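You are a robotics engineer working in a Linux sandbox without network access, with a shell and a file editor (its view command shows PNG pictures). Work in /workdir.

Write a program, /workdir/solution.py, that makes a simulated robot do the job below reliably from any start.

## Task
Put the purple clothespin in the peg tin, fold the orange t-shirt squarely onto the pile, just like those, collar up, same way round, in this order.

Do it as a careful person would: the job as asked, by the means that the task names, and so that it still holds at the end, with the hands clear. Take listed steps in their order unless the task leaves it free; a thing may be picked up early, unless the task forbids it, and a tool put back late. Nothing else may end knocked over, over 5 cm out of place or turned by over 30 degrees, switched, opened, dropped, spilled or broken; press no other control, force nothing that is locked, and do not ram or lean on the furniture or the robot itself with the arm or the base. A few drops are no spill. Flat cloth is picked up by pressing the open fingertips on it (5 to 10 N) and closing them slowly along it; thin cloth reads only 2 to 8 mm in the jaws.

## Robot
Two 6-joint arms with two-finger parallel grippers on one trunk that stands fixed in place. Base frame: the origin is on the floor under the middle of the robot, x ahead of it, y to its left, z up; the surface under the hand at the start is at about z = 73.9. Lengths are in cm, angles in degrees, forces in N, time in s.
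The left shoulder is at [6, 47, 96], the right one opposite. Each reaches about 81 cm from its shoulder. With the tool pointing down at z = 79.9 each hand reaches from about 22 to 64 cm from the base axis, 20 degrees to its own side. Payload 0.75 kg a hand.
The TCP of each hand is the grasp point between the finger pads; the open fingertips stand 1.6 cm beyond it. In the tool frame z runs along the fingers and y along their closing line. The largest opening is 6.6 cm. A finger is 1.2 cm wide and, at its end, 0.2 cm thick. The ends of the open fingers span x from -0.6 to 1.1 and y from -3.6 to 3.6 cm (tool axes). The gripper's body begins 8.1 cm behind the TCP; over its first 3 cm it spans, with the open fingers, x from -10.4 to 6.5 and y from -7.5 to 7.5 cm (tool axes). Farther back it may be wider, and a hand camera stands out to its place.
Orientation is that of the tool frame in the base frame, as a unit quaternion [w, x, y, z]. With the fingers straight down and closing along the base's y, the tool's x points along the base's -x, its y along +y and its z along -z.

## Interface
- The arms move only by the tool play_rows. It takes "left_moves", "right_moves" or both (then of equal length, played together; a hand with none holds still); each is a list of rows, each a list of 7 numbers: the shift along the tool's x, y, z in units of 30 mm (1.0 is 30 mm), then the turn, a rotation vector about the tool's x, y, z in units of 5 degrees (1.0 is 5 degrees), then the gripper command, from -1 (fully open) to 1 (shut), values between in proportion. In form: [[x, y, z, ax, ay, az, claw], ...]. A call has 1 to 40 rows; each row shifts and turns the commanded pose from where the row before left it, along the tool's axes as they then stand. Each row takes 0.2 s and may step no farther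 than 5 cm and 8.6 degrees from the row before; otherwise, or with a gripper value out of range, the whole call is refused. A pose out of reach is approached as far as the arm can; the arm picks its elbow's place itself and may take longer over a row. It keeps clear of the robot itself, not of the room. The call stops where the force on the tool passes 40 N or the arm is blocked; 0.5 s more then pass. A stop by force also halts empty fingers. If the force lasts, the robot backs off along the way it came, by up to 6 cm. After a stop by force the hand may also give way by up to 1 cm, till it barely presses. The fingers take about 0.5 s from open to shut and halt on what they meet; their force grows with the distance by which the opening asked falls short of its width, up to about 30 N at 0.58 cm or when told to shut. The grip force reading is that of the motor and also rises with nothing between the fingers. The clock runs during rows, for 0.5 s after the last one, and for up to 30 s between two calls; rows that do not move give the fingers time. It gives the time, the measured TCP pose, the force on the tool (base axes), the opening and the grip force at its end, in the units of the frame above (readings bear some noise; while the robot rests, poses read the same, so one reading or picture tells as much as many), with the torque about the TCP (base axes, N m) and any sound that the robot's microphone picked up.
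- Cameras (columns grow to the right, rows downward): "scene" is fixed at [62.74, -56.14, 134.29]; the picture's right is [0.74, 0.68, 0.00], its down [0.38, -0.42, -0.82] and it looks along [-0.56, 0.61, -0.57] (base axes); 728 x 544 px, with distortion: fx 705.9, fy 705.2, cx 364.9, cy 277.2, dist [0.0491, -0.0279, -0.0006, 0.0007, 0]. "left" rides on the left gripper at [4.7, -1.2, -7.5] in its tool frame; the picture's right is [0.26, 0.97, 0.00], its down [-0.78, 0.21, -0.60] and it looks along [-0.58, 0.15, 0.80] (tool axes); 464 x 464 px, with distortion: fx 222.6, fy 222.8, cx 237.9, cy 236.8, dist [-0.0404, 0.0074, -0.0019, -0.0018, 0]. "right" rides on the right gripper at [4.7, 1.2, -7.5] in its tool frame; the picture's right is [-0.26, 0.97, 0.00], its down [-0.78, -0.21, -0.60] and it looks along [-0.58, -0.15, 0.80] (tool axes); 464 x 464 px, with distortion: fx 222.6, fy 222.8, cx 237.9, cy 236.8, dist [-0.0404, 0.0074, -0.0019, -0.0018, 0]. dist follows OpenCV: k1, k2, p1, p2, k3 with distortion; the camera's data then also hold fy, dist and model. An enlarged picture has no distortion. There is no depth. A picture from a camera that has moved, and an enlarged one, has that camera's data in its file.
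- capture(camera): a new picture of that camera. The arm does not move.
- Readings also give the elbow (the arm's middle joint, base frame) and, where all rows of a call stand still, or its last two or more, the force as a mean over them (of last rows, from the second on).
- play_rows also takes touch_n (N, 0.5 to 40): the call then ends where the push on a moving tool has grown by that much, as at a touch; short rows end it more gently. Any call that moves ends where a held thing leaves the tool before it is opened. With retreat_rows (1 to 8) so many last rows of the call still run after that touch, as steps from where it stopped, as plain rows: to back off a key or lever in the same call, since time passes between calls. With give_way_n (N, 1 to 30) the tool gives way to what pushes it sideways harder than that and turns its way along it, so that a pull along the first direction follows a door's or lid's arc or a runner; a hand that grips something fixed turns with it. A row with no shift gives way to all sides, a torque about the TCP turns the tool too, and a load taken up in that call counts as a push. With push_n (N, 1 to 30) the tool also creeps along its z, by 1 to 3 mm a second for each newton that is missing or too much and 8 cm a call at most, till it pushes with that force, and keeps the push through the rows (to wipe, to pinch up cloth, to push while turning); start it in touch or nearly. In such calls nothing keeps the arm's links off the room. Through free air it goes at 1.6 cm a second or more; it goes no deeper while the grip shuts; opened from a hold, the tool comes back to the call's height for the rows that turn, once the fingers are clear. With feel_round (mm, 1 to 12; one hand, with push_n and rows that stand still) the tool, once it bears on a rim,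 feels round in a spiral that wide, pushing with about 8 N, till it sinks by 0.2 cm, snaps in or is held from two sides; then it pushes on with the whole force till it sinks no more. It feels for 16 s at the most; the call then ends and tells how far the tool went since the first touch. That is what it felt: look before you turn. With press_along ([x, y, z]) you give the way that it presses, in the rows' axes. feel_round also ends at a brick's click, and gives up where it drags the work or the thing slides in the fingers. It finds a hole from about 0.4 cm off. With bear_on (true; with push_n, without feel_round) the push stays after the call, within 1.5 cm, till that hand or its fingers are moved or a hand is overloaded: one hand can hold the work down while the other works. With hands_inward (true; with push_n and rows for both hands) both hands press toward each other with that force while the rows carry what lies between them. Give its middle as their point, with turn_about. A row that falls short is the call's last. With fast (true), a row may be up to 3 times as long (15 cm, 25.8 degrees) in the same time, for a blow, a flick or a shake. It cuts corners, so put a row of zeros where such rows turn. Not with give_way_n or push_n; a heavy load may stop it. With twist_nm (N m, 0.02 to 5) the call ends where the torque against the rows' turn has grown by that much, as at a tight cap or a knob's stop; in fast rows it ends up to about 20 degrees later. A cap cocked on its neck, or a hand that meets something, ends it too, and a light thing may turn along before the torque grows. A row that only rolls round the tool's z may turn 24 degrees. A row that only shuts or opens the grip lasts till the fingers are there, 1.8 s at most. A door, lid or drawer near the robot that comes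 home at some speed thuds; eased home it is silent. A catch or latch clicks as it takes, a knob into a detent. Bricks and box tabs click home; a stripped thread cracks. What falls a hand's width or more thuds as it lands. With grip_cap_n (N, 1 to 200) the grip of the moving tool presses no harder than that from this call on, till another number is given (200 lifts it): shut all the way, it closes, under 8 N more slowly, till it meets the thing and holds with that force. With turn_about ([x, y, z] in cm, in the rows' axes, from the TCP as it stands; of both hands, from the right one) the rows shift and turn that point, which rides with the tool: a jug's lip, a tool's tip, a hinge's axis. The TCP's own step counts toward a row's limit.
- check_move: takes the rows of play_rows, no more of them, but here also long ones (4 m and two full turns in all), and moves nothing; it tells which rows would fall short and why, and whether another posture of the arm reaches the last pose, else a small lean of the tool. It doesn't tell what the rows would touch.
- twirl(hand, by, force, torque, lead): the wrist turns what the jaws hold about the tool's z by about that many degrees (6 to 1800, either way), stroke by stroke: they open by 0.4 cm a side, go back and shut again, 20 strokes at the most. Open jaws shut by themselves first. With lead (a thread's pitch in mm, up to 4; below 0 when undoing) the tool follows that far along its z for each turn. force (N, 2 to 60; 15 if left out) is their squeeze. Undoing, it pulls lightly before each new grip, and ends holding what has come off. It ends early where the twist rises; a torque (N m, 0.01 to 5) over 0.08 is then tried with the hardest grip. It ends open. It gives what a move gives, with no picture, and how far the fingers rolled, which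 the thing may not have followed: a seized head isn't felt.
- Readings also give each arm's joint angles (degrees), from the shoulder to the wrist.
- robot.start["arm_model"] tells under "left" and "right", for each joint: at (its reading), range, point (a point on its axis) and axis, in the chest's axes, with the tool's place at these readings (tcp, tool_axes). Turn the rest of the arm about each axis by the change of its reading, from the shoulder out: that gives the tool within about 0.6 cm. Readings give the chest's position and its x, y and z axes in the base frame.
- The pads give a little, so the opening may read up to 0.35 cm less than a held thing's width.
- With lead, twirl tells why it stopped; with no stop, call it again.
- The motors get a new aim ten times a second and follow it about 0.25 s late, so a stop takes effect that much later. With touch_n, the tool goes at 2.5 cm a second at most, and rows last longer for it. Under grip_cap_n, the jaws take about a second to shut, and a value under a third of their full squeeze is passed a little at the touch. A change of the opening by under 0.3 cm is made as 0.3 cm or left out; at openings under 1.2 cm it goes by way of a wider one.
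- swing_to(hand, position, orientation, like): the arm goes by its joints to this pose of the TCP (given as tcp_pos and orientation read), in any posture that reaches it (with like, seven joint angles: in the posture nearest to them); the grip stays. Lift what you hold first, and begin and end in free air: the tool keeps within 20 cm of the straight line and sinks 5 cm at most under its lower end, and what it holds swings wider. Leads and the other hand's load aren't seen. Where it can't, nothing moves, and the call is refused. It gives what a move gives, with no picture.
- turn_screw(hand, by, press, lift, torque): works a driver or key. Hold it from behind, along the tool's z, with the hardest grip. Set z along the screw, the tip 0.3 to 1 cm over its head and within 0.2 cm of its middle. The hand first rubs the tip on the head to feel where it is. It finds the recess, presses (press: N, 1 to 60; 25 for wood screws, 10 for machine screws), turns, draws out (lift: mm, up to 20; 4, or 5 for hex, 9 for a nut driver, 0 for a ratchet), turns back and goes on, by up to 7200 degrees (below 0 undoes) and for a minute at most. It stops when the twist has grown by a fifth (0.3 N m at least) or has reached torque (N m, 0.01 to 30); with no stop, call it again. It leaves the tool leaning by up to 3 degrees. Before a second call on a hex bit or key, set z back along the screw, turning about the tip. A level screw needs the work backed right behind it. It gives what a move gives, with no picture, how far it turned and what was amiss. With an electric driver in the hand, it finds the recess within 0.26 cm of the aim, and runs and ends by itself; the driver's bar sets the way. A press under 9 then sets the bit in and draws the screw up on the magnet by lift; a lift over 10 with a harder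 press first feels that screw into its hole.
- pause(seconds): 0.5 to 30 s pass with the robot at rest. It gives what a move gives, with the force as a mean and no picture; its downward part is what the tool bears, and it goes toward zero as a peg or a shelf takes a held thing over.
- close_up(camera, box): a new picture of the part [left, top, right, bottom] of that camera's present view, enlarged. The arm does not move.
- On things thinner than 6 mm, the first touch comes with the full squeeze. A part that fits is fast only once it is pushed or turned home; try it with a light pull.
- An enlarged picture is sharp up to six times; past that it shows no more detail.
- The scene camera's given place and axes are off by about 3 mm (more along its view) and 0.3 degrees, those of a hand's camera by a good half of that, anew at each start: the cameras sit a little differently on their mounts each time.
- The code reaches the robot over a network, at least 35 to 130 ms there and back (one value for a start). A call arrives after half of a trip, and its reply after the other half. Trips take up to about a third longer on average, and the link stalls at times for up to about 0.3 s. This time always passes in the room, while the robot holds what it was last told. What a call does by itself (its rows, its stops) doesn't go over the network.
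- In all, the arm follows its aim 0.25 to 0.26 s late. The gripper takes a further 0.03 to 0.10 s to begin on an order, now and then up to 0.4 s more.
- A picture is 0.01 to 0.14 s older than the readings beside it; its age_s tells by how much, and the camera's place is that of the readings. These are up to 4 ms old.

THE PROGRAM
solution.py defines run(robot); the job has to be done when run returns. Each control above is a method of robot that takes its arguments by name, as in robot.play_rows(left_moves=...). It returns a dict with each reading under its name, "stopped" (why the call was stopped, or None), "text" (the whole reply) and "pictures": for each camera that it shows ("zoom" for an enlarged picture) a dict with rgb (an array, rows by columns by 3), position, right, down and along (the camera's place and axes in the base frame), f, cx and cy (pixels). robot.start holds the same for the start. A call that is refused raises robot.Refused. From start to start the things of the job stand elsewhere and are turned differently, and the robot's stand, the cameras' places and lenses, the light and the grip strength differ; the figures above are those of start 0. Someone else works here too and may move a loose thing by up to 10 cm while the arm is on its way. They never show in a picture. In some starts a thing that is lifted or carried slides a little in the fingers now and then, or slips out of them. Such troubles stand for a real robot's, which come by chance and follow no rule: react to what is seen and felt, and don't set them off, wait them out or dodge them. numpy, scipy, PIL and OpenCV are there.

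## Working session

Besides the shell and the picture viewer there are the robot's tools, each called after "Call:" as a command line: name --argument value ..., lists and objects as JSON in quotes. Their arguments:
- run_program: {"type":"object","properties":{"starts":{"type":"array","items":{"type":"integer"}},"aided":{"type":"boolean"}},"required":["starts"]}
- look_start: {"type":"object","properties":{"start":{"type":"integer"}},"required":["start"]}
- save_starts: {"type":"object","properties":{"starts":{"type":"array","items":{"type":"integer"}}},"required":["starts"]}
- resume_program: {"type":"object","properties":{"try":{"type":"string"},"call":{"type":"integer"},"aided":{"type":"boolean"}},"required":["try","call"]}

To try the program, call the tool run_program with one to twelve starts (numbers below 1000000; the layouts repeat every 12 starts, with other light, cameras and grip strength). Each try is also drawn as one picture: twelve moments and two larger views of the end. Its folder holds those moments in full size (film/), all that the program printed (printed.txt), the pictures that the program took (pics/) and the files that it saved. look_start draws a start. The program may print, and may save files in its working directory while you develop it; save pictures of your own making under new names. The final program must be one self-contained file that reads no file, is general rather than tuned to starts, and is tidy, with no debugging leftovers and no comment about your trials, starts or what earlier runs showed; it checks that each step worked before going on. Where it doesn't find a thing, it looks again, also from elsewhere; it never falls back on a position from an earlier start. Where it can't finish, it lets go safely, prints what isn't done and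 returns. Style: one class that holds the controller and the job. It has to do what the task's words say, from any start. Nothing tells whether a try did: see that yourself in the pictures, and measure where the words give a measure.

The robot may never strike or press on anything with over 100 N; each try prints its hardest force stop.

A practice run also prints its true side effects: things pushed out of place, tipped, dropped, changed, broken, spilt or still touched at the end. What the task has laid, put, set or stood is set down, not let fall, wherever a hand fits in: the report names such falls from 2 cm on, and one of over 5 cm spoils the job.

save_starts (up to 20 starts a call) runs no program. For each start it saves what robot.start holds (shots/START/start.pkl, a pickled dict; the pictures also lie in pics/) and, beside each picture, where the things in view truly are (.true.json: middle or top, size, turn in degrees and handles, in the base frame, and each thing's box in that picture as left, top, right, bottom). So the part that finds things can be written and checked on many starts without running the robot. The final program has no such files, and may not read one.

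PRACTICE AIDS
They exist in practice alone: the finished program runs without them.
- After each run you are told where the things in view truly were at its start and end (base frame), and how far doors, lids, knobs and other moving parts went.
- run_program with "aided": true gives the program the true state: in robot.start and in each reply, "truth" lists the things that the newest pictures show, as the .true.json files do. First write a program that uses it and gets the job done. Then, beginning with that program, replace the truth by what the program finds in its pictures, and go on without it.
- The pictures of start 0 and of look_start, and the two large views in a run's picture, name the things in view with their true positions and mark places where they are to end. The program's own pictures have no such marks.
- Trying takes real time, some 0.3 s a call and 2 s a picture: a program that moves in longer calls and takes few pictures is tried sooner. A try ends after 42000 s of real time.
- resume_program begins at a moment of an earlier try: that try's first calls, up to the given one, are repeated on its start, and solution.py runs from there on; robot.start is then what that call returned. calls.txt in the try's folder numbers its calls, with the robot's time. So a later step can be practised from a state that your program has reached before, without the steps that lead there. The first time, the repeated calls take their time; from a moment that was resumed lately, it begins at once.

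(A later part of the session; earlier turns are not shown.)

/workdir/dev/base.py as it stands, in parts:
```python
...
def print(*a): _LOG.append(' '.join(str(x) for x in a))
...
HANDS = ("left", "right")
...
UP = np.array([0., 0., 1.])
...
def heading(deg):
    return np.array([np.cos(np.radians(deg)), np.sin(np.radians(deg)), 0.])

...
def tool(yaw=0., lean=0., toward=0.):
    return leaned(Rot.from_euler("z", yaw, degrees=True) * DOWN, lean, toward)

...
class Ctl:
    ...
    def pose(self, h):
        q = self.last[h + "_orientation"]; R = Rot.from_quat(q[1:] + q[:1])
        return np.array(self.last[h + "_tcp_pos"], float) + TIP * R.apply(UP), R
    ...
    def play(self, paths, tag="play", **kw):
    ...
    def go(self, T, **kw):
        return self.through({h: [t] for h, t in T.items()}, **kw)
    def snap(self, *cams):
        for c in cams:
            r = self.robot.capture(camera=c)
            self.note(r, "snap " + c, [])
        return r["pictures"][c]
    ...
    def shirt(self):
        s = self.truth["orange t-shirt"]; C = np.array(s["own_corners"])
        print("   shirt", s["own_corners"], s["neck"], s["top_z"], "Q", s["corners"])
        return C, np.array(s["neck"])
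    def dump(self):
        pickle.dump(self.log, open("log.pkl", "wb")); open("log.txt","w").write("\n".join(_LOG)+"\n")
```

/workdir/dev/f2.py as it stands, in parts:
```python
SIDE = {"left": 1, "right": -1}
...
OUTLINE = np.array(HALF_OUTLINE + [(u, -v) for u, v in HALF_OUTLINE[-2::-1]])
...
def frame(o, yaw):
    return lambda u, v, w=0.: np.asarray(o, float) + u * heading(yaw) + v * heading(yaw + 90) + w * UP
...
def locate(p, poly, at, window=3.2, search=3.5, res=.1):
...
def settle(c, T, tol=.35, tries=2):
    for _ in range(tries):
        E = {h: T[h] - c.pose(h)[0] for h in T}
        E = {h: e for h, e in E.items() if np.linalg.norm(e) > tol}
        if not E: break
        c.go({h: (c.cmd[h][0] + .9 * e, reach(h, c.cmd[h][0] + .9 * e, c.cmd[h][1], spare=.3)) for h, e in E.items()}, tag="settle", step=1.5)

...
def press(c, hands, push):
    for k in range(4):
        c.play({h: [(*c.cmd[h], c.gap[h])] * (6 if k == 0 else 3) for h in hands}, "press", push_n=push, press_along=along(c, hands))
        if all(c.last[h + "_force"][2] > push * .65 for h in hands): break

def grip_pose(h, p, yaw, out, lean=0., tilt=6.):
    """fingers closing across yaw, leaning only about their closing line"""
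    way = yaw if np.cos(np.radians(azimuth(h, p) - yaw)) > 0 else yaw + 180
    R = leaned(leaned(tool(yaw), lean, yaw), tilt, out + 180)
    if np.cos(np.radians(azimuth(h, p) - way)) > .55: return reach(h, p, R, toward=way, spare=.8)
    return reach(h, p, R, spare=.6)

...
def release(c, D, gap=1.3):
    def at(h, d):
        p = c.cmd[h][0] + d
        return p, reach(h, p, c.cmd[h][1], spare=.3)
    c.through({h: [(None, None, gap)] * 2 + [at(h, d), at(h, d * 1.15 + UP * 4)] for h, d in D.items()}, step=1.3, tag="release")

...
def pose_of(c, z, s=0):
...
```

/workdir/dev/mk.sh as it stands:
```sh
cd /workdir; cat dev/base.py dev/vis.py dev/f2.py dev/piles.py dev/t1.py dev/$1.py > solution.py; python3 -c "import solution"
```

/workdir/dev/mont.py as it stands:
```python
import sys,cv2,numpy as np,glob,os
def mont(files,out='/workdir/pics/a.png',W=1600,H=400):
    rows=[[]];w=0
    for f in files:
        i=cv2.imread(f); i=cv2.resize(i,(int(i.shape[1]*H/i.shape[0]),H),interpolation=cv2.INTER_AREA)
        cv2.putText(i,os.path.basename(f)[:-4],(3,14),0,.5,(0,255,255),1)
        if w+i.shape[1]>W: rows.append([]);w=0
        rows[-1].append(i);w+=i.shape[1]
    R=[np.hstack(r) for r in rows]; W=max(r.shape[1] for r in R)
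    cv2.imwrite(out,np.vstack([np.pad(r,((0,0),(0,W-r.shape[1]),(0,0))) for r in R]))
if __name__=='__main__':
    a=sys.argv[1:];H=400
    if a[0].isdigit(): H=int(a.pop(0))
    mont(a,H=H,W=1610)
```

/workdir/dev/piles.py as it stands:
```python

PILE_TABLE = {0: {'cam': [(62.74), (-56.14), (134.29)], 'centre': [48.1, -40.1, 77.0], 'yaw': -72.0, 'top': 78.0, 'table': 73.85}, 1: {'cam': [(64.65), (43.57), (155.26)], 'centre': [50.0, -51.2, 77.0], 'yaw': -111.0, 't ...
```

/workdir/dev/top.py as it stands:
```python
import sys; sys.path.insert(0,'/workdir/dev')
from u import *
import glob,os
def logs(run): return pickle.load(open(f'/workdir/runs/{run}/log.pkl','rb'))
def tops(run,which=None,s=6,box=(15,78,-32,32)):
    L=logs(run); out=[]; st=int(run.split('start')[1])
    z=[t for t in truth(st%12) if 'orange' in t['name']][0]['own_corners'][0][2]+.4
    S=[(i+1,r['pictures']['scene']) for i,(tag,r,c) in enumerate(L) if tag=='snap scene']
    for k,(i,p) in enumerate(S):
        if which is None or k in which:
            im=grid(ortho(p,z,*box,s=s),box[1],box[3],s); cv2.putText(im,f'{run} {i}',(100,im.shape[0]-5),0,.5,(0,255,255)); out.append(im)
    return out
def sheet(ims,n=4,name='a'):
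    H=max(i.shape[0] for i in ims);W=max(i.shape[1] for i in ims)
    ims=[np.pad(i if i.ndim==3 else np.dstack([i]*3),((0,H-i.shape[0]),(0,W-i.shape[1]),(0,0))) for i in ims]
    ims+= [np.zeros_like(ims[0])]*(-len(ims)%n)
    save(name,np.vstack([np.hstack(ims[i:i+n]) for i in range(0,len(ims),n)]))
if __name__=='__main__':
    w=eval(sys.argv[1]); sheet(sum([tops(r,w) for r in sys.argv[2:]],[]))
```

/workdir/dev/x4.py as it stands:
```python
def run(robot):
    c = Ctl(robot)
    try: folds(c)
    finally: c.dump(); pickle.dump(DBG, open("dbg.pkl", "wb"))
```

```bash
cd /workdir; for R in runs/013_*; do echo $R; grep -E "RES|!!|stopped|POSE|short|hem moved" $R/log.txt | sed 's/.*\(left hand out\|right hand out\)/\1/' | cut -c1-200; done; python3 dev/mont.py 320 runs/013_*/pics/*zoom*.png
```

```text
runs/013_start1
POSE [23.6 -9.3 73.8] -4.2
RES [('left', 0.2, 32.8), ('right', 0.17, 32.5)]
POSE [24.1  6.7 73.8] 2.7
RES [('right', 0.2, 33.4), ('left', 0.48, 5.0)]
POSE [21.7 -5.5 73.8] -4.3
POSE [21.9 -4.8 73.8] -4.1
  !! reach left [64.4  0.9 73.8] -0.8148466795396772
RES [('left', 0.2, 27.2), ('right', 0.0, 24.4)]
RES [('right', 0.0, 25.9)]
RES [('right', 0.14, 32.7)]
130 up t=165.6 w=1157 stopped in row 4 (right hand): the held thing left the tool; the commanded pose is now the measured one
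hem moved 4.0683664223480385
runs/013_start11
POSE [ 27.4 -10.8  74. ] -3.0
RES [('left', 0.22, 33.0), ('right', 0.23, 33.2)]
POSE [23.   9.2 74. ] -1.0
RES [('right', 0.01, 0.0), ('left', 0.17, 33.2)]
RES [('right', 0.28, 9.5)]
POSE [22.3 -6.3 74. ] -2.6
POSE [21.8 -4.2 74. ] -2.9
  !! reach left [64.1  2.4 74. ] 0.2654745586921585
RES [('left', 0.19, 10.8), ('right', 0.0, 25.8)]
RES [('right', 0.2, 32.9)]
hem moved 5.768773258282809
runs/013_start2
POSE [24.2 -8.5 74.9] -4.6
RES [('left', 0.31, 6.0), ('right', 0.37, 5.5)]
POSE [23.6  8.3 74.9] 0.7
RES [('right', 0.23, 28.5), ('left', 0.23, 27.8)]
POSE [22.1 -5.4 74.9] -3.7
POSE [21.6 -2.7 74.9] -4.8
  !! reach left [64.1  2.5 74.9] 0.7183707065731895
RES [('left', 0.19, 27.6), ('right', 0.19, 27.6)]
hem moved 4.713422471044784
runs/013_start6
POSE [22.7  1.7 73.4] 3.1
POSE [24.4  8.3 73.4] 3.5
RES [('right', 0.22, 33.2), ('left', 0.28, 33.0)]
POSE [23.7 -8.7 73.4] -2.4
RES [('left', 0.22, 32.6), ('right', 0.28, 5.9)]
POSE [22.   5.  73.4] 4.1
POSE [20.6  4.4 73.4] 3.9
  !! reach right [63.1 -1.5 73.4] 0.13829132961674162
RES [('left', 0.0, 25.6), ('right', 0.26, 32.8)]
RES [('left', 0.32, 22.4)]
hem moved 6.305213631107878
runs/013_start7
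POSE [19.9  0.7 73. ] -0.6
POSE [23.8  8.  73. ] -0.1
RES [('right', 0.34, 7.7), ('left', 0.3, 5.6)]
POSE [24.  -7.2 73. ] -5.0
RES [('left', 0.16, 0.0), ('right', 0.0, 24.2)]
RES [('right', 0.21, 31.2)]
POSE [15.2  7.  73. ] -16.3
POSE [18.9 -0.4 73. ] -7.3
RES [('left', 0.2, 31.2), ('right', 0.0, 22.5)]
RES [('right', 0.33, 22.5)]
hem moved 7.2389467221961965
```

View /workdir/pics/a.png

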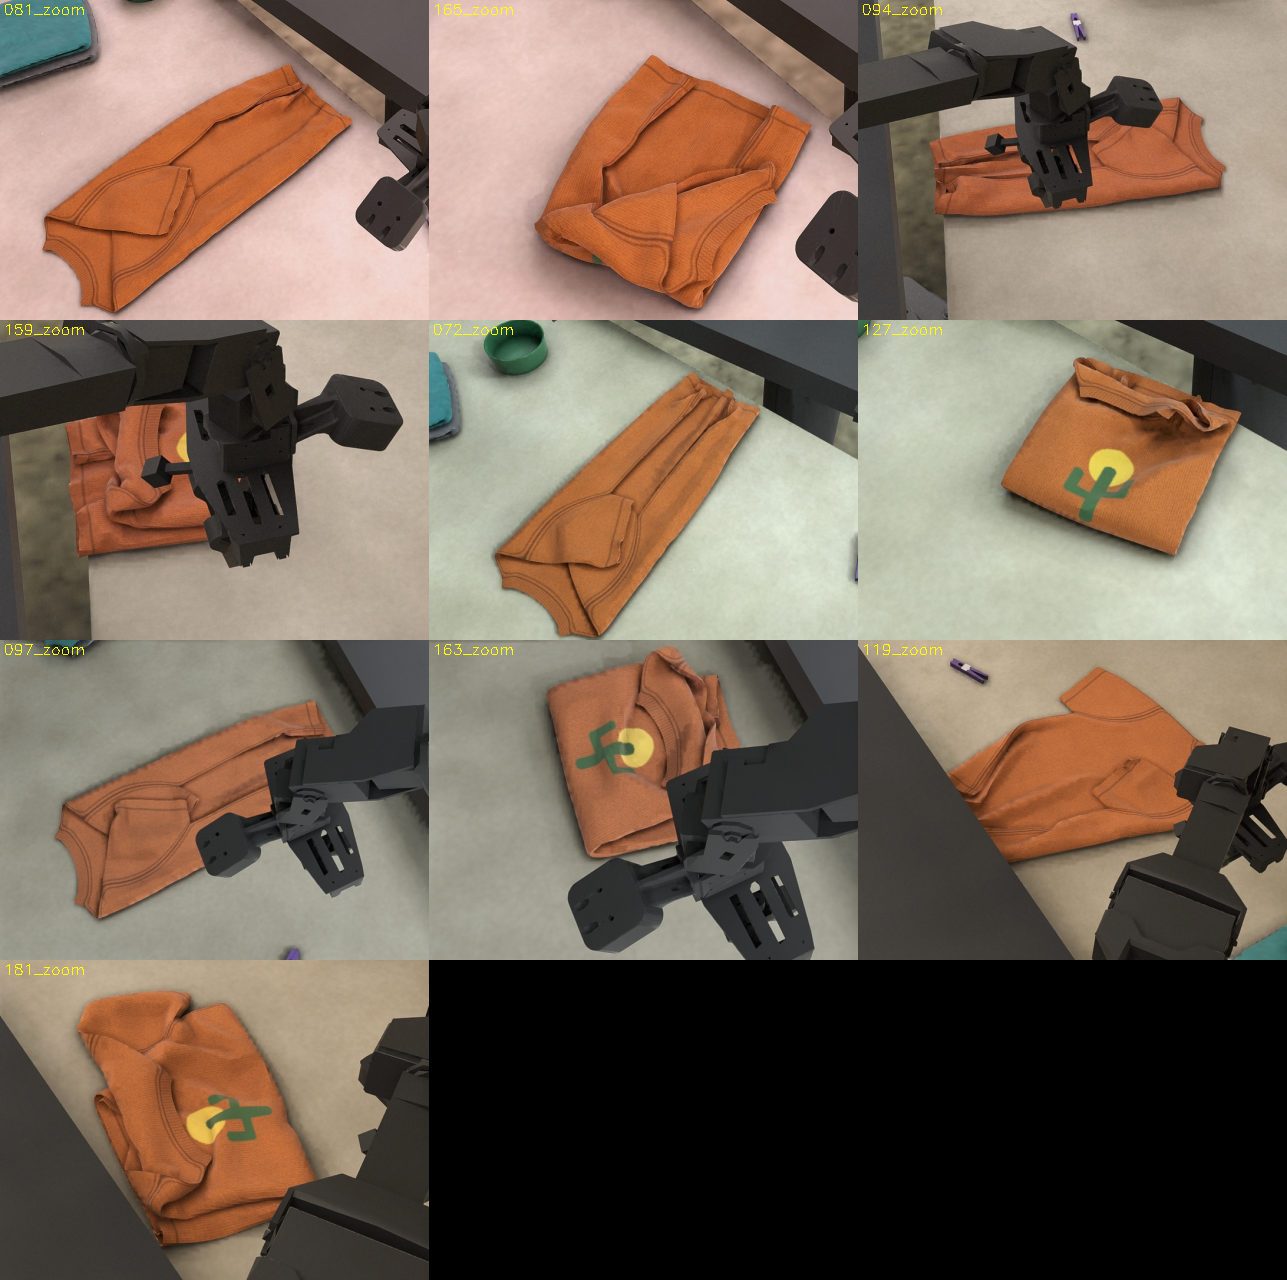

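```bash
cd /workdir && cat > dev/pv.py <<'E'
import sys; sys.path.insert(0,'/workdir/dev')
from top import *
def pinches(run,sz=200):
    L=logs(run); out=[]
    for i,(tag,r,c) in enumerate(L):
        if tag!='close': continue
        j=i+2; hs=[]
        while j<len(L) and L[j][0] in('snap left','snap right'): hs.append((L[j][0][5:],j)); j+=1
        for h,j in hs:
            k=max(k for k in range(i) if L[k][0]=='snap '+h); ims=[]
            for m in (k,j):
                cx=262 if h=='right' else 214
                im=cv2.resize(L[m][1]['pictures'][h]['rgb'][60:320,cx-130:cx+130],(sz,sz),interpolation=cv2.INTER_AREA); ims.append(im)
            im=np.hstack(ims); cv2.putText(im,f"{run[9:]} {i+1} {h[0]} {L[i+1][1][h+'_finger_gap']}",(2,12),0,.45,(0,0,255)); out.append(im)
    return out
if __name__=='__main__':
    sl=eval('slice(%s)'%sys.argv[1]); sheet(sum([pinches(r)[sl] for r in sys.argv[2:]],[]))
E
python3 dev/pv.py None 013_start2 013_start1 013_start6; for s in 1 2 6; do grep -B3 -A1 -E "^[0-9]+ slide" runs/013_start$s/log.txt | tail -4| cut -c1-130; done; grep MISS runs/013_start[12]/log.txt | sed 's/array//g;s/.*MISS//'
```

```text
69 press t=95.7 w=630 
    r p=[44.61 -7.23 74.23] d=[ 0.45 -0.02 -1.12] dr=[-0.1 -0.7  0.1] lean=5 F=[-2.2, -2.8, 5.4] gap=1.56 g=0.0
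70 slide t=98.2 w=651 
    r p=[45.42 -1.61 74.24] d=[ 1.07 -0.69  0.01] dr=[-0.6 -0.7 -0.3] lean=5 F=[-2.4, -2.9, 4.9] gap=1.26 g=0.2
62 press t=80.2 w=511 
    r p=[44.87 -6.96 75.43] d=[ 0.32 -0.11 -1.02] dr=[-0.  -0.2  0.1] lean=5 F=[-3.1, -3.5, 7.1] gap=1.34 g=0.1
63 slide t=82.3 w=527 
    r p=[45.02 -1.29 75.46] d=[ 0.83 -0.53  0.03] dr=[-0.2 -0.3 -0.4] lean=5 F=[-4.1, -4.9, 5.1] gap=1.33 g=0.4
83 press t=117.8 w=728 
    l p=[44.85  6.56 73.47] d=[ 0.39 -0.05 -1.38] dr=[-0.5 -0.6  0.2] lean=6 F=[-2.0, 2.3, 6.5] gap=1.32 g=0.2
84 slide t=119.7 w=745 
    l p=[45.01  1.11 73.46] d=[ 0.75  0.36 -0.01] dr=[-0.2 -0.7  0.6] lean=6 F=[-3.0, 4.3, 3.4] gap=1.32 g=0.3
 {'left': ([-0.07, -0.7 ]), 'right': ([0.41, 0.01])} {'left': ([-0.4,  1.1,  0.2]), 'right': ([-0.5,  0.3,  0.1])}
 {'right': ([-0.45,  0.96]), 'left': ([0.58, 0.09])} {'right': ([-1.7, -1.2,  0.3]), 'left': ([0.2, 1.1, 0.5])}
 {'right': ([-0.43,  1.09]), 'left': ([-0.23,  0.1 ])} {'right': ([-2.3, -1.5,  0.3]), 'left': ([0.2, 0.4, 0.5])}
 {'right': ([-0.38,  1.21])} {'right': ([-3.3, -2. ,  0.3])}
 {'left': ([-2.15,  0.2 ]), 'right': ([ 0.69, -1.11])} {'left': ([0.7, 3.4, 1.4]), 'right': ([-0.7,  1.7,  0.5])}
 {'left': ([-1.08, -1.38]), 'right': ([ 0.32, -2.09])} {'left': ([2.2, 4.9, 1.1]), 'right': ([0.8, 2.8, 0.5])}
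 {'left': ([-0.47, -2.18]), 'right': ([ 0.92, -2.05])} {'left': ([2.1, 6.4, 1. ]), 'right': ([2.1, 4.3, 0.6])}
 {'right': ([0.07, 0.86])} {'right': ([3.5, 5.8, 1.1])}
 {'right': ([0.02, 0.79])} {'right': ([3.3, 5.5, 1.1])}
 {'right': ([0.11, 0.02])} {'right': ([2.9, 6.8, 1. ])}
 {'left': ([-0.26, -0.95]), 'right': ([ 0.15, -0.25])} {'left': ([-0.6,  0.8,  0.1]), 'right': ([ 0.3, -0.5,  0.5])}
 {'left': ([-0.3 , -0.51])} {'left': ([-0.9,  0.9,  0.1])}
 {'right': ([0.03, 0.43]), 'left': ([0.24, 0.21])} {'right': ([-1.4, -1.3,  0.2]), 'left': ([0.1, 0.4, 0.3])}
 {'left': ([-2.06, -0.31]), 'right': ([ 0.24, -0.  ])} {'left': ([2.1, 2.4, 1.3]), 'right': ([-1.7,  0. ,  0.3])}
 {'left': ([ 0.99, -2.31])} {'left': ([0.6, 3.6, 1.3])}
 {'left': ([0.14, 0.44])} {'left': ([1. , 2.9, 1.4])}
```

View /workdir/pics/a.png

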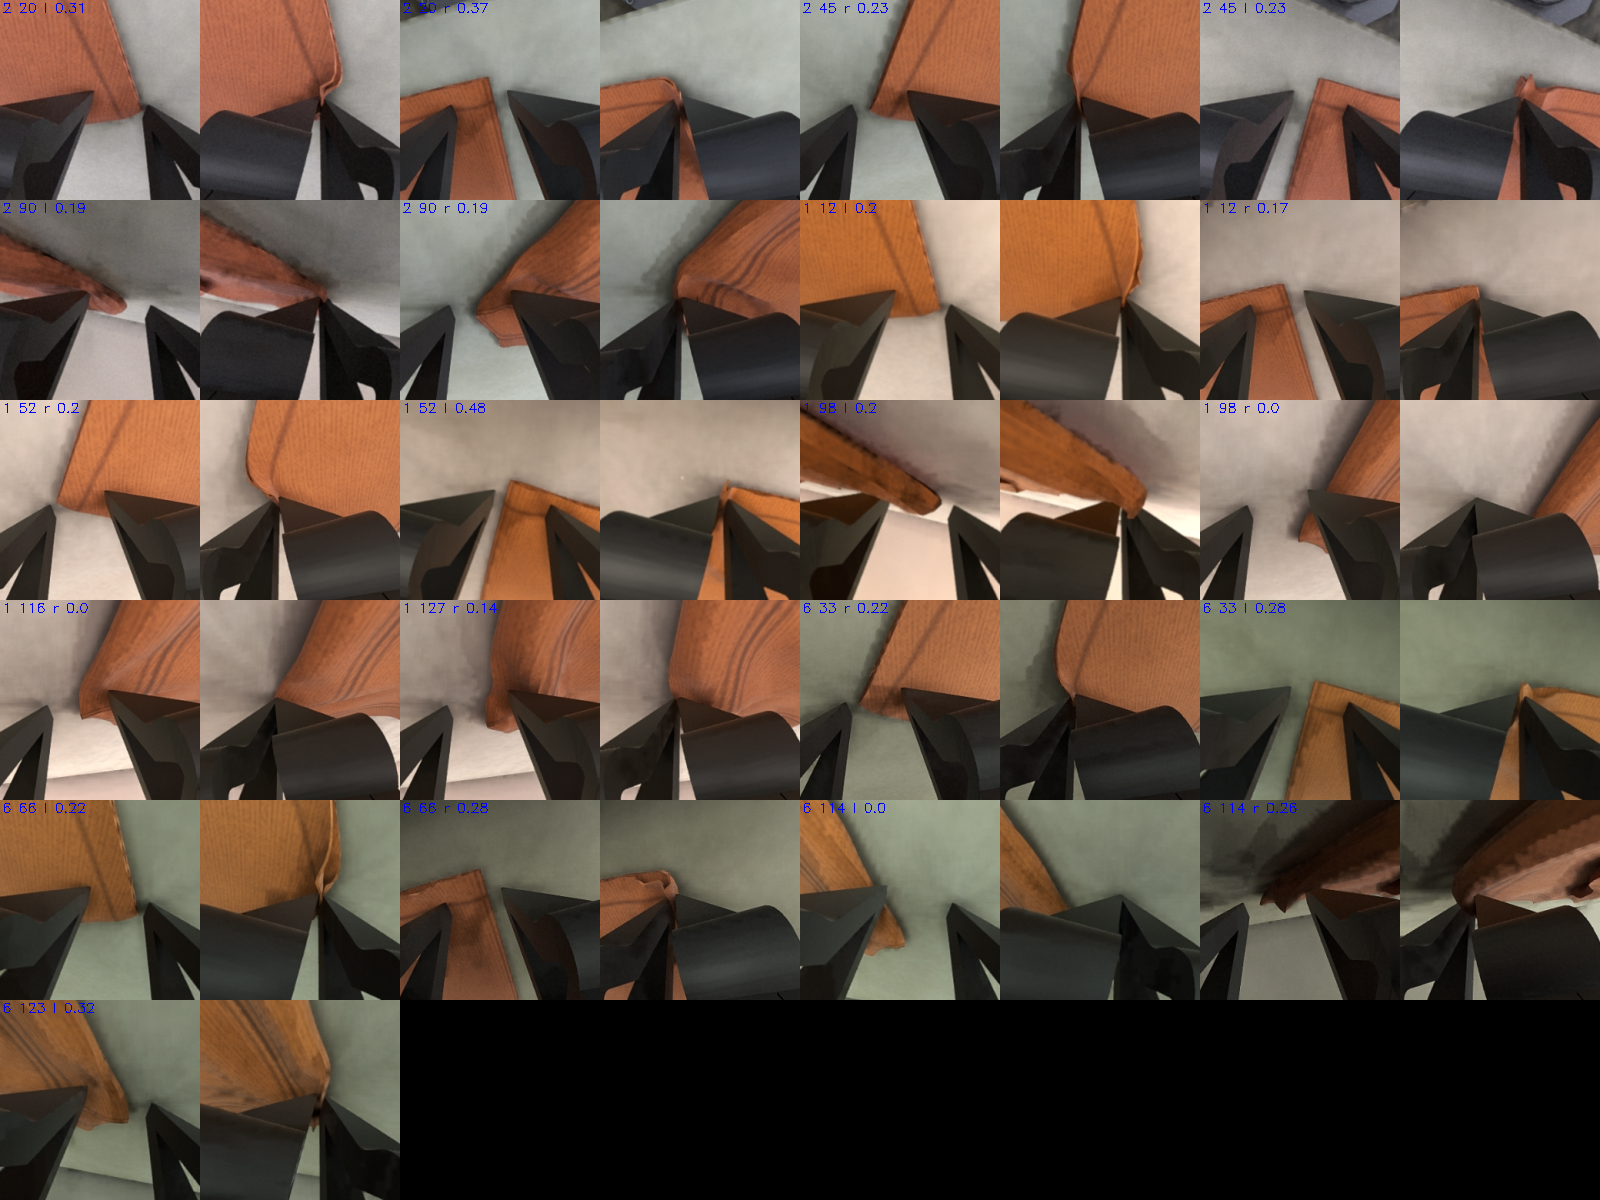

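```bash
cd /workdir && cat > dev/cal.py <<'E'
import sys; sys.path.insert(0,'/workdir/dev')
from top import *
np.set_printoptions(suppress=True,linewidth=200)
def sh(r):
    for t in r.get('truth',[]):
        if 'orange' in t['name']: return t
for run in sys.argv[1:]:
    L=logs(run)
    for i,(tag,r,c) in enumerate(L):
        if tag!='fold': continue
        A='left' if c['left'][0][0]>c['right'][0][0] else 'right'; B='left' if A=='right' else 'right'; s=1 if A=='left' else -1
        out=f'{run} s={s}'
        j1=min(k for k in range(i,len(L)) if L[k][0].startswith('snap')); j2=min(k for k in range(i,len(L)) if L[k][0]=='snap scene')
        for j in (i-1,j1,j2):
            t=sh(L[j][1]); C=np.array(t['own_corners'])[:,:2]; N=np.array(t['neck'])[:2]
            if j==i-1:
                k0=max(k for k in range(i-1) if L[k][0]=='hover'); t0=sh(L[k0+1][1]); C0=np.array(t0['own_corners'])[:,:2]; N0=np.array(t0['neck'])[:2]
                z=lambda p:p[...,0]+1j*p[...,1]
                me,ot=(1,0) if s>0 else (0,1)
                e0=(z(N0)-z(C0[me]))/(43.5-s*16.65j); e0/=abs(e0); ref=(z(N0)-z(C0[ot]))/e0
            e=(z(N)-z(C[ot]))/ref; e/=abs(e); f=lambda p:(z(np.array(p))-z(N))/e+43.5
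            m=max(k for k in range(j+1) if 'left_tcp_pos' in L[k][1]); R=L[m][1]
            g=lambda q:f'({q.real:.1f},{s*q.imag:.1f})'
            out+=f'\n   yaw {np.degrees(np.angle(e)):.1f} N {N} hem {g(f(C[me]))} slv {g(f(C[3-me]))}'+(f' hands {g(f(R[B+"_tcp_pos"]))} {g(f(R[A+"_tcp_pos"]))} z {R[B+"_tcp_pos"][2]:.1f} {R[A+"_tcp_pos"][2]:.1f}' if j!=j2 else '')
        print(out)
E
python3 dev/cal.py 013_start1 013_start2 013_start6 013_start11; python3 - <<'E'
import sys; sys.path.insert(0,'/workdir/dev')
from top import *
sheet(tops('013_start1',[1,3])+tops('013_start2',[1,3])+tops('013_start6',[0,2,4])+tops('013_start7',[0]))
E
grep -A3 -E "^[0-9]+ (close|lift|drag)" runs/013_start7/log.txt | grep -E "^[0-9]+ (close|lift|drag)|^    l" | cut -c1-140 | head -20
```

```text
013_start1 s=1
   yaw 0.2 N [67.3  7.9] hem (0.7,14.9) slv (34.9,22.8) hands (2.1,13.9) (34.2,23.2) z 77.7 83.1
   yaw 0.1 N [67.3  7.8] hem (1.1,5.3) slv (34.5,-2.7) hands (2.1,5.3) (33.8,-1.6) z 76.2 76.0
   yaw 2.6 N [67.   8.5] hem (1.9,2.1) slv (34.4,-4.4)
013_start1 s=-1
   yaw -6.6 N [65.7 -9.8] hem (3.8,16.6) slv (35.3,22.0) hands (5.2,14.4) (35.1,21.9) z 78.2 83.8
   yaw -5.5 N [65.2 -8.8] hem (3.7,6.8) slv (32.7,-2.4) hands (4.8,5.4) (32.3,-2.4) z 76.2 76.4
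   yaw -5.5 N [65.1 -8.8] hem (3.0,4.0) slv (32.9,-4.1)
013_start2 s=1
   yaw -1.2 N [66.5  8.2] hem (1.3,13.4) slv (34.9,22.7) hands (3.3,11.9) (33.7,22.8) z 78.7 84.3
   yaw -1.2 N [66.5  8.2] hem (1.7,4.0) slv (35.7,-3.0) hands (3.6,3.2) (34.3,-2.5) z 77.4 77.0
   yaw 0.6 N [66.4  8.6] hem (2.4,1.4) slv (35.3,-4.1)
013_start2 s=-1
   yaw -3.7 N [65.8 -7.3] hem (2.7,16.8) slv (36.6,22.9) hands (4.6,15.2) (35.4,23.3) z 79.5 84.2
   yaw -3.7 N [65.8 -7.3] hem (2.4,7.1) slv (35.1,-2.7) hands (4.2,6.1) (33.9,-1.8) z 77.3 77.2
   yaw -5.7 N [65.5 -8.2] hem (2.0,4.0) slv (34.9,-4.6)
013_start6 s=-1
   yaw -0.7 N [ 66.1 -10.1] hem (3.6,12.7) slv (33.3,22.0) hands (4.1,11.8) (32.4,22.5) z 76.7 82.9
   yaw -0.5 N [65.9 -9.7] hem (3.2,3.9) slv (33.1,-2.8) hands (4.4,3.3) (32.1,-2.2) z 75.3 75.4
   yaw -1.8 N [ 65.9 -10. ] hem (3.3,1.0) slv (32.9,-3.5)
013_start6 s=1
   yaw 2.9 N [65.7  7.4] hem (1.2,15.4) slv (36.5,22.5) hands (3.5,14.0) (35.3,22.4) z 78.2 82.6
   yaw 3.2 N [65.6  7.5] hem (1.5,6.0) slv (35.7,-2.8) hands (3.4,5.1) (34.1,-2.6) z 76.0 75.6
   yaw 5.2 N [65.4  8.1] hem (1.1,3.5) slv (35.4,-4.7)
013_start11 s=1
   yaw -2.6 N [66.3  7.5] hem (1.7,13.0) slv (34.9,22.3) hands (3.1,11.8) (33.9,22.3) z 78.3 83.8
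   yaw -2.6 N [65.5  7.2] hem (3.2,3.8) slv (36.9,-2.3) hands (4.6,3.1) (35.5,-2.3) z 76.1 76.5
   yaw -1.1 N [65.4  8.1] hem (2.5,1.3) slv (36.2,-4.4)
013_start11 s=-1
   yaw -0.9 N [66.2 -8.4] hem (2.6,14.2) slv (35.1,22.5) hands (2.7,13.7) (33.2,22.2) z 77.5 83.5
   yaw -0.7 N [66.  -8.2] hem (3.1,4.8) slv (34.8,-2.8) hands (3.1,4.8) (33.0,-2.8) z 76.3 76.3
   yaw -1.2 N [65.8 -8.2] hem (2.3,2.1) slv (34.4,-5.5)
32 close t=40.6 w=246 
    l p=[25.22 -8.25 73.23] d=[ 0.53 -0.35  0.  ] dr=[-0.6 -0.6  0.3] lean=3 F=[1.1, -3.6, 8.0] gap=0.32 g=6.6
33 lift t=41.7 w=258 
    l p=[25.17 -8.17 74.71] d=[-0.05  0.07 -0.92] dr=[ 0.6 -0.2  0.2] lean=3 F=[-2.5, 4.9, 0.7] gap=0.3 g=5.6
36 drag t=45.0 w=282 
    l p=[ 26.82 -22.96  76.66] d=[ 0.42 -0.14 -0.04] dr=[ 0.2 -0.4  0.3] lean=46 F=[0.1, -0.8, 1.6] gap=0.27 g=5.0
74 close t=92.8 w=550 
    l p=[57.22 15.16 73.49] d=[ 0.11 -0.76 -0.12] dr=[-1.  -0.7  0.2] lean=17 F=[-3.1, 2.1, 9.0] gap=0.18 g=0.6
75 lift t=93.9 w=557 
    l p=[56.47 15.27 73.63] d=[-0.74  0.11 -2.26] dr=[0.4 1.4 0.2] lean=15 F=[-1.2, 0.8, -0.7] gap=0.16 g=0.0
88 close t=104.7 w=620 
89 lift t=105.8 w=627 
91 drag t=109.0 w=648 
    l p=[52.86 30.77 79.77] d=[-0.34 -0.39 -1.93] dr=[-0.4  1.4  0.1] lean=14 F=[2.3, -1.0, -1.3] gap=0.0 g=24.1
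130 close t=155.8 w=908 
    l p=[60.93  7.57 74.04] d=[ 0.14 -1.3  -0.15] dr=[-1.2  0.   0.2] lean=46 F=[-2.2, 1.5, 6.7] gap=0.2 g=31.3
131 lift t=156.9 w=914 
    l p=[60.66  7.48 74.1 ] d=[-0.28 -0.09 -2.34] dr=[0.2 1.5 0.4] lean=44 F=[0.7, -0.3, -0.2] gap=0.2 g=31.2
142 close t=166.7 w=987 
143 lift t=167.9 w=997 
```

View /workdir/pics/a.png

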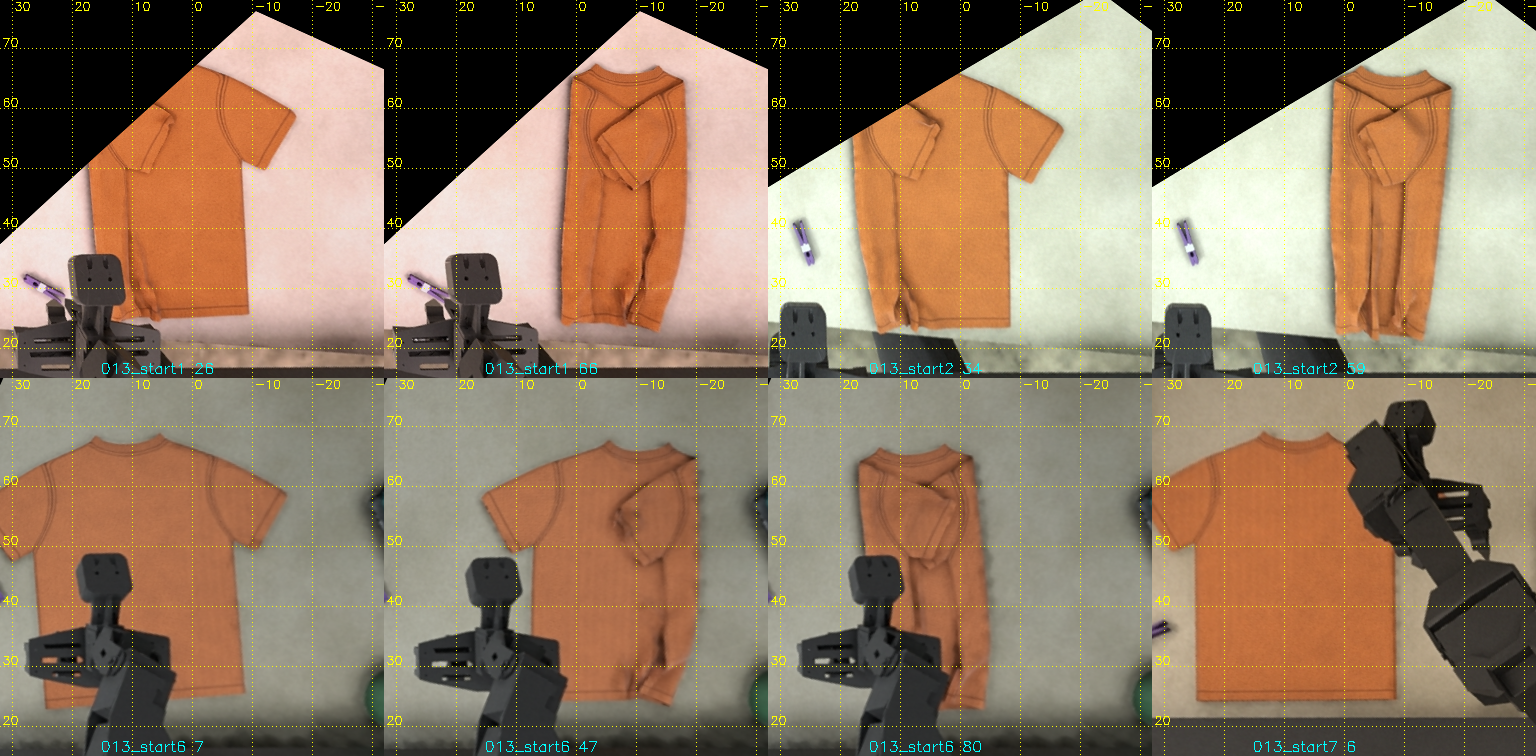

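```bash
cd /workdir && python3 - <<'E'
import sys; sys.path.insert(0,'/workdir/dev')
from top import *
for run in ['009_start1','009_start10','013_start1','013_start2','013_start6','013_start7','013_start11']:
    L=[x for x in logs(run) if 'left_tcp_pos' in x[1]]
    for i,(tag,r,c) in enumerate(L):
        if tag!='close': continue
        s=f"{run} dt={r['time_s']-L[i-1][1]['time_s']:.1f}"
        for h in('left','right'):
            if L[i-1][1][h+'_finger_gap']>2 and r[h+'_finger_gap']<1.5:
                s+=f" | {h[0]} "+' '.join(f"{L[k][1][h+'_finger_gap']}/{L[k][1][h+'_grasp_force']:.0f}" for k in range(i,i+4))
        print(s)
E
```

```text
009_start1 dt=3.4 | l 0.31/33 0.31/33 0.31/33 0.31/33 | r 0.24/33 0.2/33 0.2/33 0.2/33
009_start1 dt=7.6 | l 0.17/0 0.17/0 0.0/26 0.0/26 | r 0.34/33 0.31/33 0.31/33 0.31/33
009_start1 dt=3.8 | l 0.24/28 0.24/30 0.24/29 0.24/29 | r 0.31/33 0.31/33 0.31/33 0.31/33
009_start1 dt=4.0 | r 0.34/33 0.34/33 0.34/33 0.31/33
009_start10 dt=4.9 | l 1.39/0 0.0/26 5.83/0 4.22/0 | r 1.41/0 0.4/4 0.4/5 0.4/4
009_start10 dt=2.4 | l 0.0/26 0.0/26 5.78/0 4.16/0
009_start10 dt=6.6 | l 0.0/24 0.0/23 0.0/23 0.0/24
009_start10 dt=7.5 | l 0.36/8 0.34/7 0.34/7 0.34/7 | r 0.36/8 0.34/7 0.34/8 0.34/7
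009_start10 dt=7.5 | l 0.55/8 0.49/5 0.47/6 0.47/5 | r 0.55/6 0.49/4 0.49/4 0.49/4
009_start10 dt=6.8 | r 0.74/8 0.72/6 0.7/6 0.67/4
013_start1 dt=7.2 | l 0.2/33 0.2/33 0.2/32 0.2/32 | r 0.37/3 0.17/32 0.17/33 0.17/33
013_start1 dt=11.9 | l 0.48/6 0.48/5 0.44/5 0.44/4 | r 0.2/33 0.2/33 0.2/33 0.2/33
013_start1 dt=6.6 | l 0.2/27 0.2/27 0.2/26 0.2/26 | r 0.0/24 0.0/24 6.05/0 3.54/0
013_start1 dt=6.9 | r 0.0/26 0.0/26 5.95/0 3.57/0
013_start1 dt=3.0 | r 0.14/33 0.14/33 0.0/25 0.0/26
013_start2 dt=7.2 | l 0.33/7 0.31/6 0.3/6 0.3/6 | r 0.38/6 0.37/6 0.35/5 0.35/5
013_start2 dt=2.9 | l 0.24/28 0.23/28 0.21/28 0.21/28 | r 0.23/28 0.23/28 0.23/28 0.23/28
013_start2 dt=2.7 | l 0.2/27 0.19/28 0.19/29 0.18/28 | r 0.2/28 0.19/28 0.18/28 0.17/28
013_start6 dt=7.6 | l 0.28/33 0.28/33 0.28/33 0.28/33 | r 0.22/33 0.22/33 0.22/33 0.22/33
013_start6 dt=11.9 | l 0.22/33 0.22/33 0.22/32 0.22/33 | r 0.28/7 0.28/6 0.28/7 0.28/7
013_start6 dt=2.6 | l 0.0/26 0.0/26 5.96/0 3.56/0 | r 0.26/33 0.26/33 0.26/33 0.26/33
013_start6 dt=2.8 | l 0.34/22 0.32/22 0.32/23 0.32/22
013_start7 dt=6.9 | l 0.32/7 0.3/6 0.27/5 0.27/4 | r 0.34/9 0.34/8 0.33/8 0.33/8
013_start7 dt=7.1 | l 0.18/1 0.16/0 0.16/0 0.16/0 | r 0.0/24 0.0/24 5.98/0 3.18/0
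013_start7 dt=2.0 | r 1.27/0 0.21/31 0.2/31 0.2/32
013_start7 dt=2.8 | l 0.2/31 0.2/31 0.2/31 0.2/31 | r 0.0/23 0.0/22 6.0/0 3.6/0
013_start7 dt=2.4 | r 0.34/22 0.33/22 0.32/22 0.32/22
013_start11 dt=3.4 | l 0.22/33 0.22/33 0.22/33 0.22/33 | r 0.24/33 0.23/33 0.22/33 0.22/32
013_start11 dt=7.1 | l 0.17/33 0.17/33 0.17/32 0.17/33 | r 0.1/3 0.01/0 6.04/0 3.24/0
013_start11 dt=7.0 | r 0.28/10 0.28/10 0.26/9 0.26/9
013_start11 dt=6.9 | l 0.19/11 0.19/11 0.19/11 0.19/11 | r 0.0/25 0.0/26 5.98/0 3.58/0
013_start11 dt=3.4 | r 0.22/33 0.2/33 0.19/33 0.19/33
```

```bash
cd /workdir && cat > dev/x5.py <<'E'

def exp(c):
    C, N = c.shirt(); z = C[0, 2] - .15
    o, yaw = pose_of(c, z); F = frame(o, yaw); poly = np.array([F(*q) for q in OUTLINE])
    c.go({"left": ([40, 22, 92], tool()), "right": ([40, -22, 92], tool())})
    off = {h: np.zeros(3) for h in HANDS}; gap = 3.2
    for k, u in enumerate([9, 17, 11, 19, 13, 21, 15, 8, 18, 12]):
        m = (k + int(o[0] * 10)) % 5
        R = {h: grip_pose(h, F(u, 16 * s), yaw, yaw + 90 * s) for h, s in SIDE.items()}
        tip = lambda h, w: F(u, SIDE[h] * (16.65 + .7 - gap / 2), w) + off[h]
        c.go({h: (tip(h, 2.5), R[h], 6.) for h in HANDS}, hold=2, grip_cap_n=200)
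        for h, s in SIDE.items():
            n = heading(yaw + 90); off[h] += n * (n @ locate(c.snap(h), poly + off[h], F(u, 16.65 * s) + off[h]))
        c.go({h: (tip(h, 1.3), R[h], gap) for h in HANDS}); settle(c, {h: tip(h, 1.3) for h in HANDS}, tries=1)
        press(c, HANDS, 6); t0 = c.last["time_s"]
        steps = list(np.arange(gap - .65, 1.2, -.65))
        def rows(gs, dz=0): return {h: [(c.cmd[h][0] - UP * dz, c.cmd[h][1], g) for g in gs] for h in HANDS}
        if m == 0: c.play(rows([gap] + steps + [0, 0], .6), "close")
        if m == 1: c.play(rows([gap, 0, 0], .6), "close")
        if m == 2: c.play(rows([0, 0]), "close", push_n=6)
        if m == 3: c.play(rows([0, 0]), "close", push_n=6, grip_cap_n=25)
        if m == 4: c.play(rows([gap, 0, 0], .6), "close", grip_cap_n=25)
        rd = lambda: " ".join(f"{c.last[h+'_finger_gap']}/{c.last[h+'_grasp_force']:.0f}" for h in HANDS)
        s = f"RES m={m} dt={c.last['time_s']-t0:.1f} Fz={[c.last[h+'_force'][2] for h in HANDS]} " + rd()
        c.go({h: (c.pose(h)[0] + UP * 3,) for h in HANDS}, step=1.5, tag="lift"); s += " | " + rd()
        c.snap(*HANDS)
        if min(c.last[h + "_grasp_force"] for h in HANDS) < 15:
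            c.play(rows([0, 0]), "again", grip_cap_n=28); s += " | again " + rd()
        print(s)
        release(c, {h: 1.6 * heading(yaw + 90 * s) - UP * 1.5 for h, s in SIDE.items()})

def run(robot):
    c = Ctl(robot)
    try: exp(c)
    finally: c.dump()
E
sh dev/mk.sh x5; python3 dev/fake.py 7 2>&1 | tail -3
```

```text
(no output)
```

Call:
run_program --starts '[0,6,7]' --aided true

```text
start 0: the program ran to its end; ended at 107 s after 113 calls; force stops 6, the hardest at 55 N; side effects: none; picture: runs/014_start0/film.png
truly, at the start (base frame, cm): purple clothespin middle [25.2, 35.2, 74.3], turned -132.0 degrees; peg tin top [24.5, -24.8, 74.3], turned -178.0 degrees; orange t-shirt middle [44.4, 4.1, 74.1], its own corners (two of the hem, then the upper outer ends) [[22.8, -14.5, 74.0], [19.8, 18.6, 74.1], [53.5, 30.3, 74.1], [58.1, -19.9, 74.2]], the middle of its top edge [64.6, 6.0, 74.0], 100% lying open; peg tin middle [24.5, -24.8, 75.9], turned -88.0 degrees; clothespin jaw middle [24.6, 35.6, 74.3], turned to -0.0 degrees (shut 0.0, open 14.0); folded child t-shirt middle [48.1, -40.1, 77.0], turned -72.0 degrees; folded child t-shirt middle [47.9, -39.2, 74.9], turned -75.0 degrees
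truly, at the end (base frame, cm): purple clothespin middle [25.2, 35.2, 74.3], turned -132.0 degrees; peg tin top [24.5, -24.8, 74.3], turned -178.0 degrees; orange t-shirt middle [41.2, 8.5, 74.1], its own corners (two of the hem, then the upper outer ends) [[20.4, -7.3, 75.0], [20.0, 25.3, 74.0], [51.6, 33.2, 74.0], [51.4, -16.8, 74.0]], the middle of its top edge [60.8, 8.2, 74.0], 100% lying open; clothespin jaw middle [24.6, 35.6, 74.3], turned to -0.0 degrees (shut 0.0, open 14.0); peg tin middle [24.5, -24.8, 75.9], turned -88.0 degrees; folded child t-shirt middle [47.9, -39.2, 74.9], turned -75.0 degrees
truly, parts that move: clothespin jaw turns from 0 (shut) to 14 (open) degrees: -0 at the start, -0 to -0 on the way, -0 at the end

start 6: the program ran to its end; ended at 116 s after 113 calls; force stops 4, the hardest at 53 N; side effects: none; picture: runs/014_start6/film.png
truly, at the start (base frame, cm): purple clothespin middle [44.2, 34.0, 73.8], turned -143.0 degrees; peg tin top [24.6, -33.2, 73.7], turned 168.0 degrees; orange t-shirt middle [45.9, 3.0, 73.5], its own corners (two of the hem, then the upper outer ends) [[23.6, -14.9, 73.5], [21.8, 18.4, 73.5], [56.0, 28.8, 73.6], [58.7, -21.6, 73.6]], the middle of its top edge [66.1, 4.1, 73.4], 100% lying open; clothespin jaw middle [43.6, 34.6, 73.8], turned to -0.0 degrees (shut 0.0, open 14.0); peg tin middle [24.6, -33.2, 75.3], turned -102.0 degrees; folded child t-shirt middle [53.0, -40.2, 76.4], turned -66.0 degrees; folded child t-shirt middle [52.7, -40.0, 74.3], turned -68.0 degrees
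truly, at the end (base frame, cm): purple clothespin middle [44.2, 34.0, 73.8], turned -143.0 degrees; peg tin top [24.6, -33.2, 73.7], turned 168.0 degrees; orange t-shirt middle [44.2, 0.0, 73.6], its own corners (two of the hem, then the upper outer ends) [[27.9, -21.2, 73.5], [21.5, 10.6, 74.4], [49.7, 26.6, 73.4], [57.2, -22.2, 73.4]], the middle of its top edge [63.3, 3.8, 73.4], 96% lying open; peg tin middle [24.6, -33.2, 75.3], turned -102.0 degrees; clothespin jaw middle [43.6, 34.6, 73.8], turned to -0.0 degrees (shut 0.0, open 14.0); folded child t-shirt middle [52.7, -40.0, 74.3], turned -68.0 degrees; folded child t-shirt middle [53.0, -40.2, 76.4], turned -66.0 degrees
truly, parts that move: clothespin jaw turns from 0 (shut) to 14 (open) degrees: -0 at the start, -0 to -0 on the way, -0 at the end

start 7: the program ran to its end; ended at 121 s after 114 calls; force stops 2, the hardest at 51 N; side effects: none; picture: runs/014_start7/film.png
truly, at the start (base frame, cm): purple clothespin middle [34.4, 32.3, 73.5], turned 114.0 degrees; peg tin top [26.0, -37.4, 73.5], turned 167.0 degrees; orange t-shirt middle [43.0, 0.4, 73.3], its own corners (two of the hem, then the upper outer ends) [[19.7, -16.0, 73.2], [20.1, 17.3, 73.3], [54.8, 25.5, 73.3], [54.2, -25.0, 73.3]], the middle of its top edge [63.3, 0.2, 73.2], 100% lying open; peg tin middle [26.0, -37.4, 75.1], turned -103.0 degrees; folded child t-shirt middle [48.7, -42.5, 76.2], turned -93.0 degrees; folded child t-shirt middle [48.5, -42.4, 74.0], turned -95.0 degrees; clothespin jaw middle [35.1, 32.8, 73.5], turned to -0.0 degrees (shut 0.0, open 14.0)
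truly, at the end (base frame, cm): purple clothespin middle [34.4, 32.3, 73.5], turned 114.0 degrees; peg tin top [26.0, -37.4, 73.5], turned 167.0 degrees; orange t-shirt middle [40.6, 0.8, 73.4], its own corners (two of the hem, then the upper outer ends) [[22.7, -17.9, 73.7], [18.4, 14.2, 74.1], [48.5, 25.7, 73.2], [50.4, -23.0, 73.2]], the middle of its top edge [60.0, 1.9, 73.2], 95% lying open; clothespin jaw middle [35.1, 32.8, 73.5], turned to -0.0 degrees (shut 0.0, open 14.0); peg tin middle [26.0, -37.4, 75.1], turned -103.0 degrees; folded child t-shirt middle [48.5, -42.4, 74.0], turned -95.0 degrees; folded child t-shirt middle [48.7, -42.5, 76.2], turned -93.0 degrees
truly, parts that move: clothespin jaw turns from 0 (shut) to 14 (open) degrees: -0 at the start, -0 to -0 on the way, -0 at the end
```

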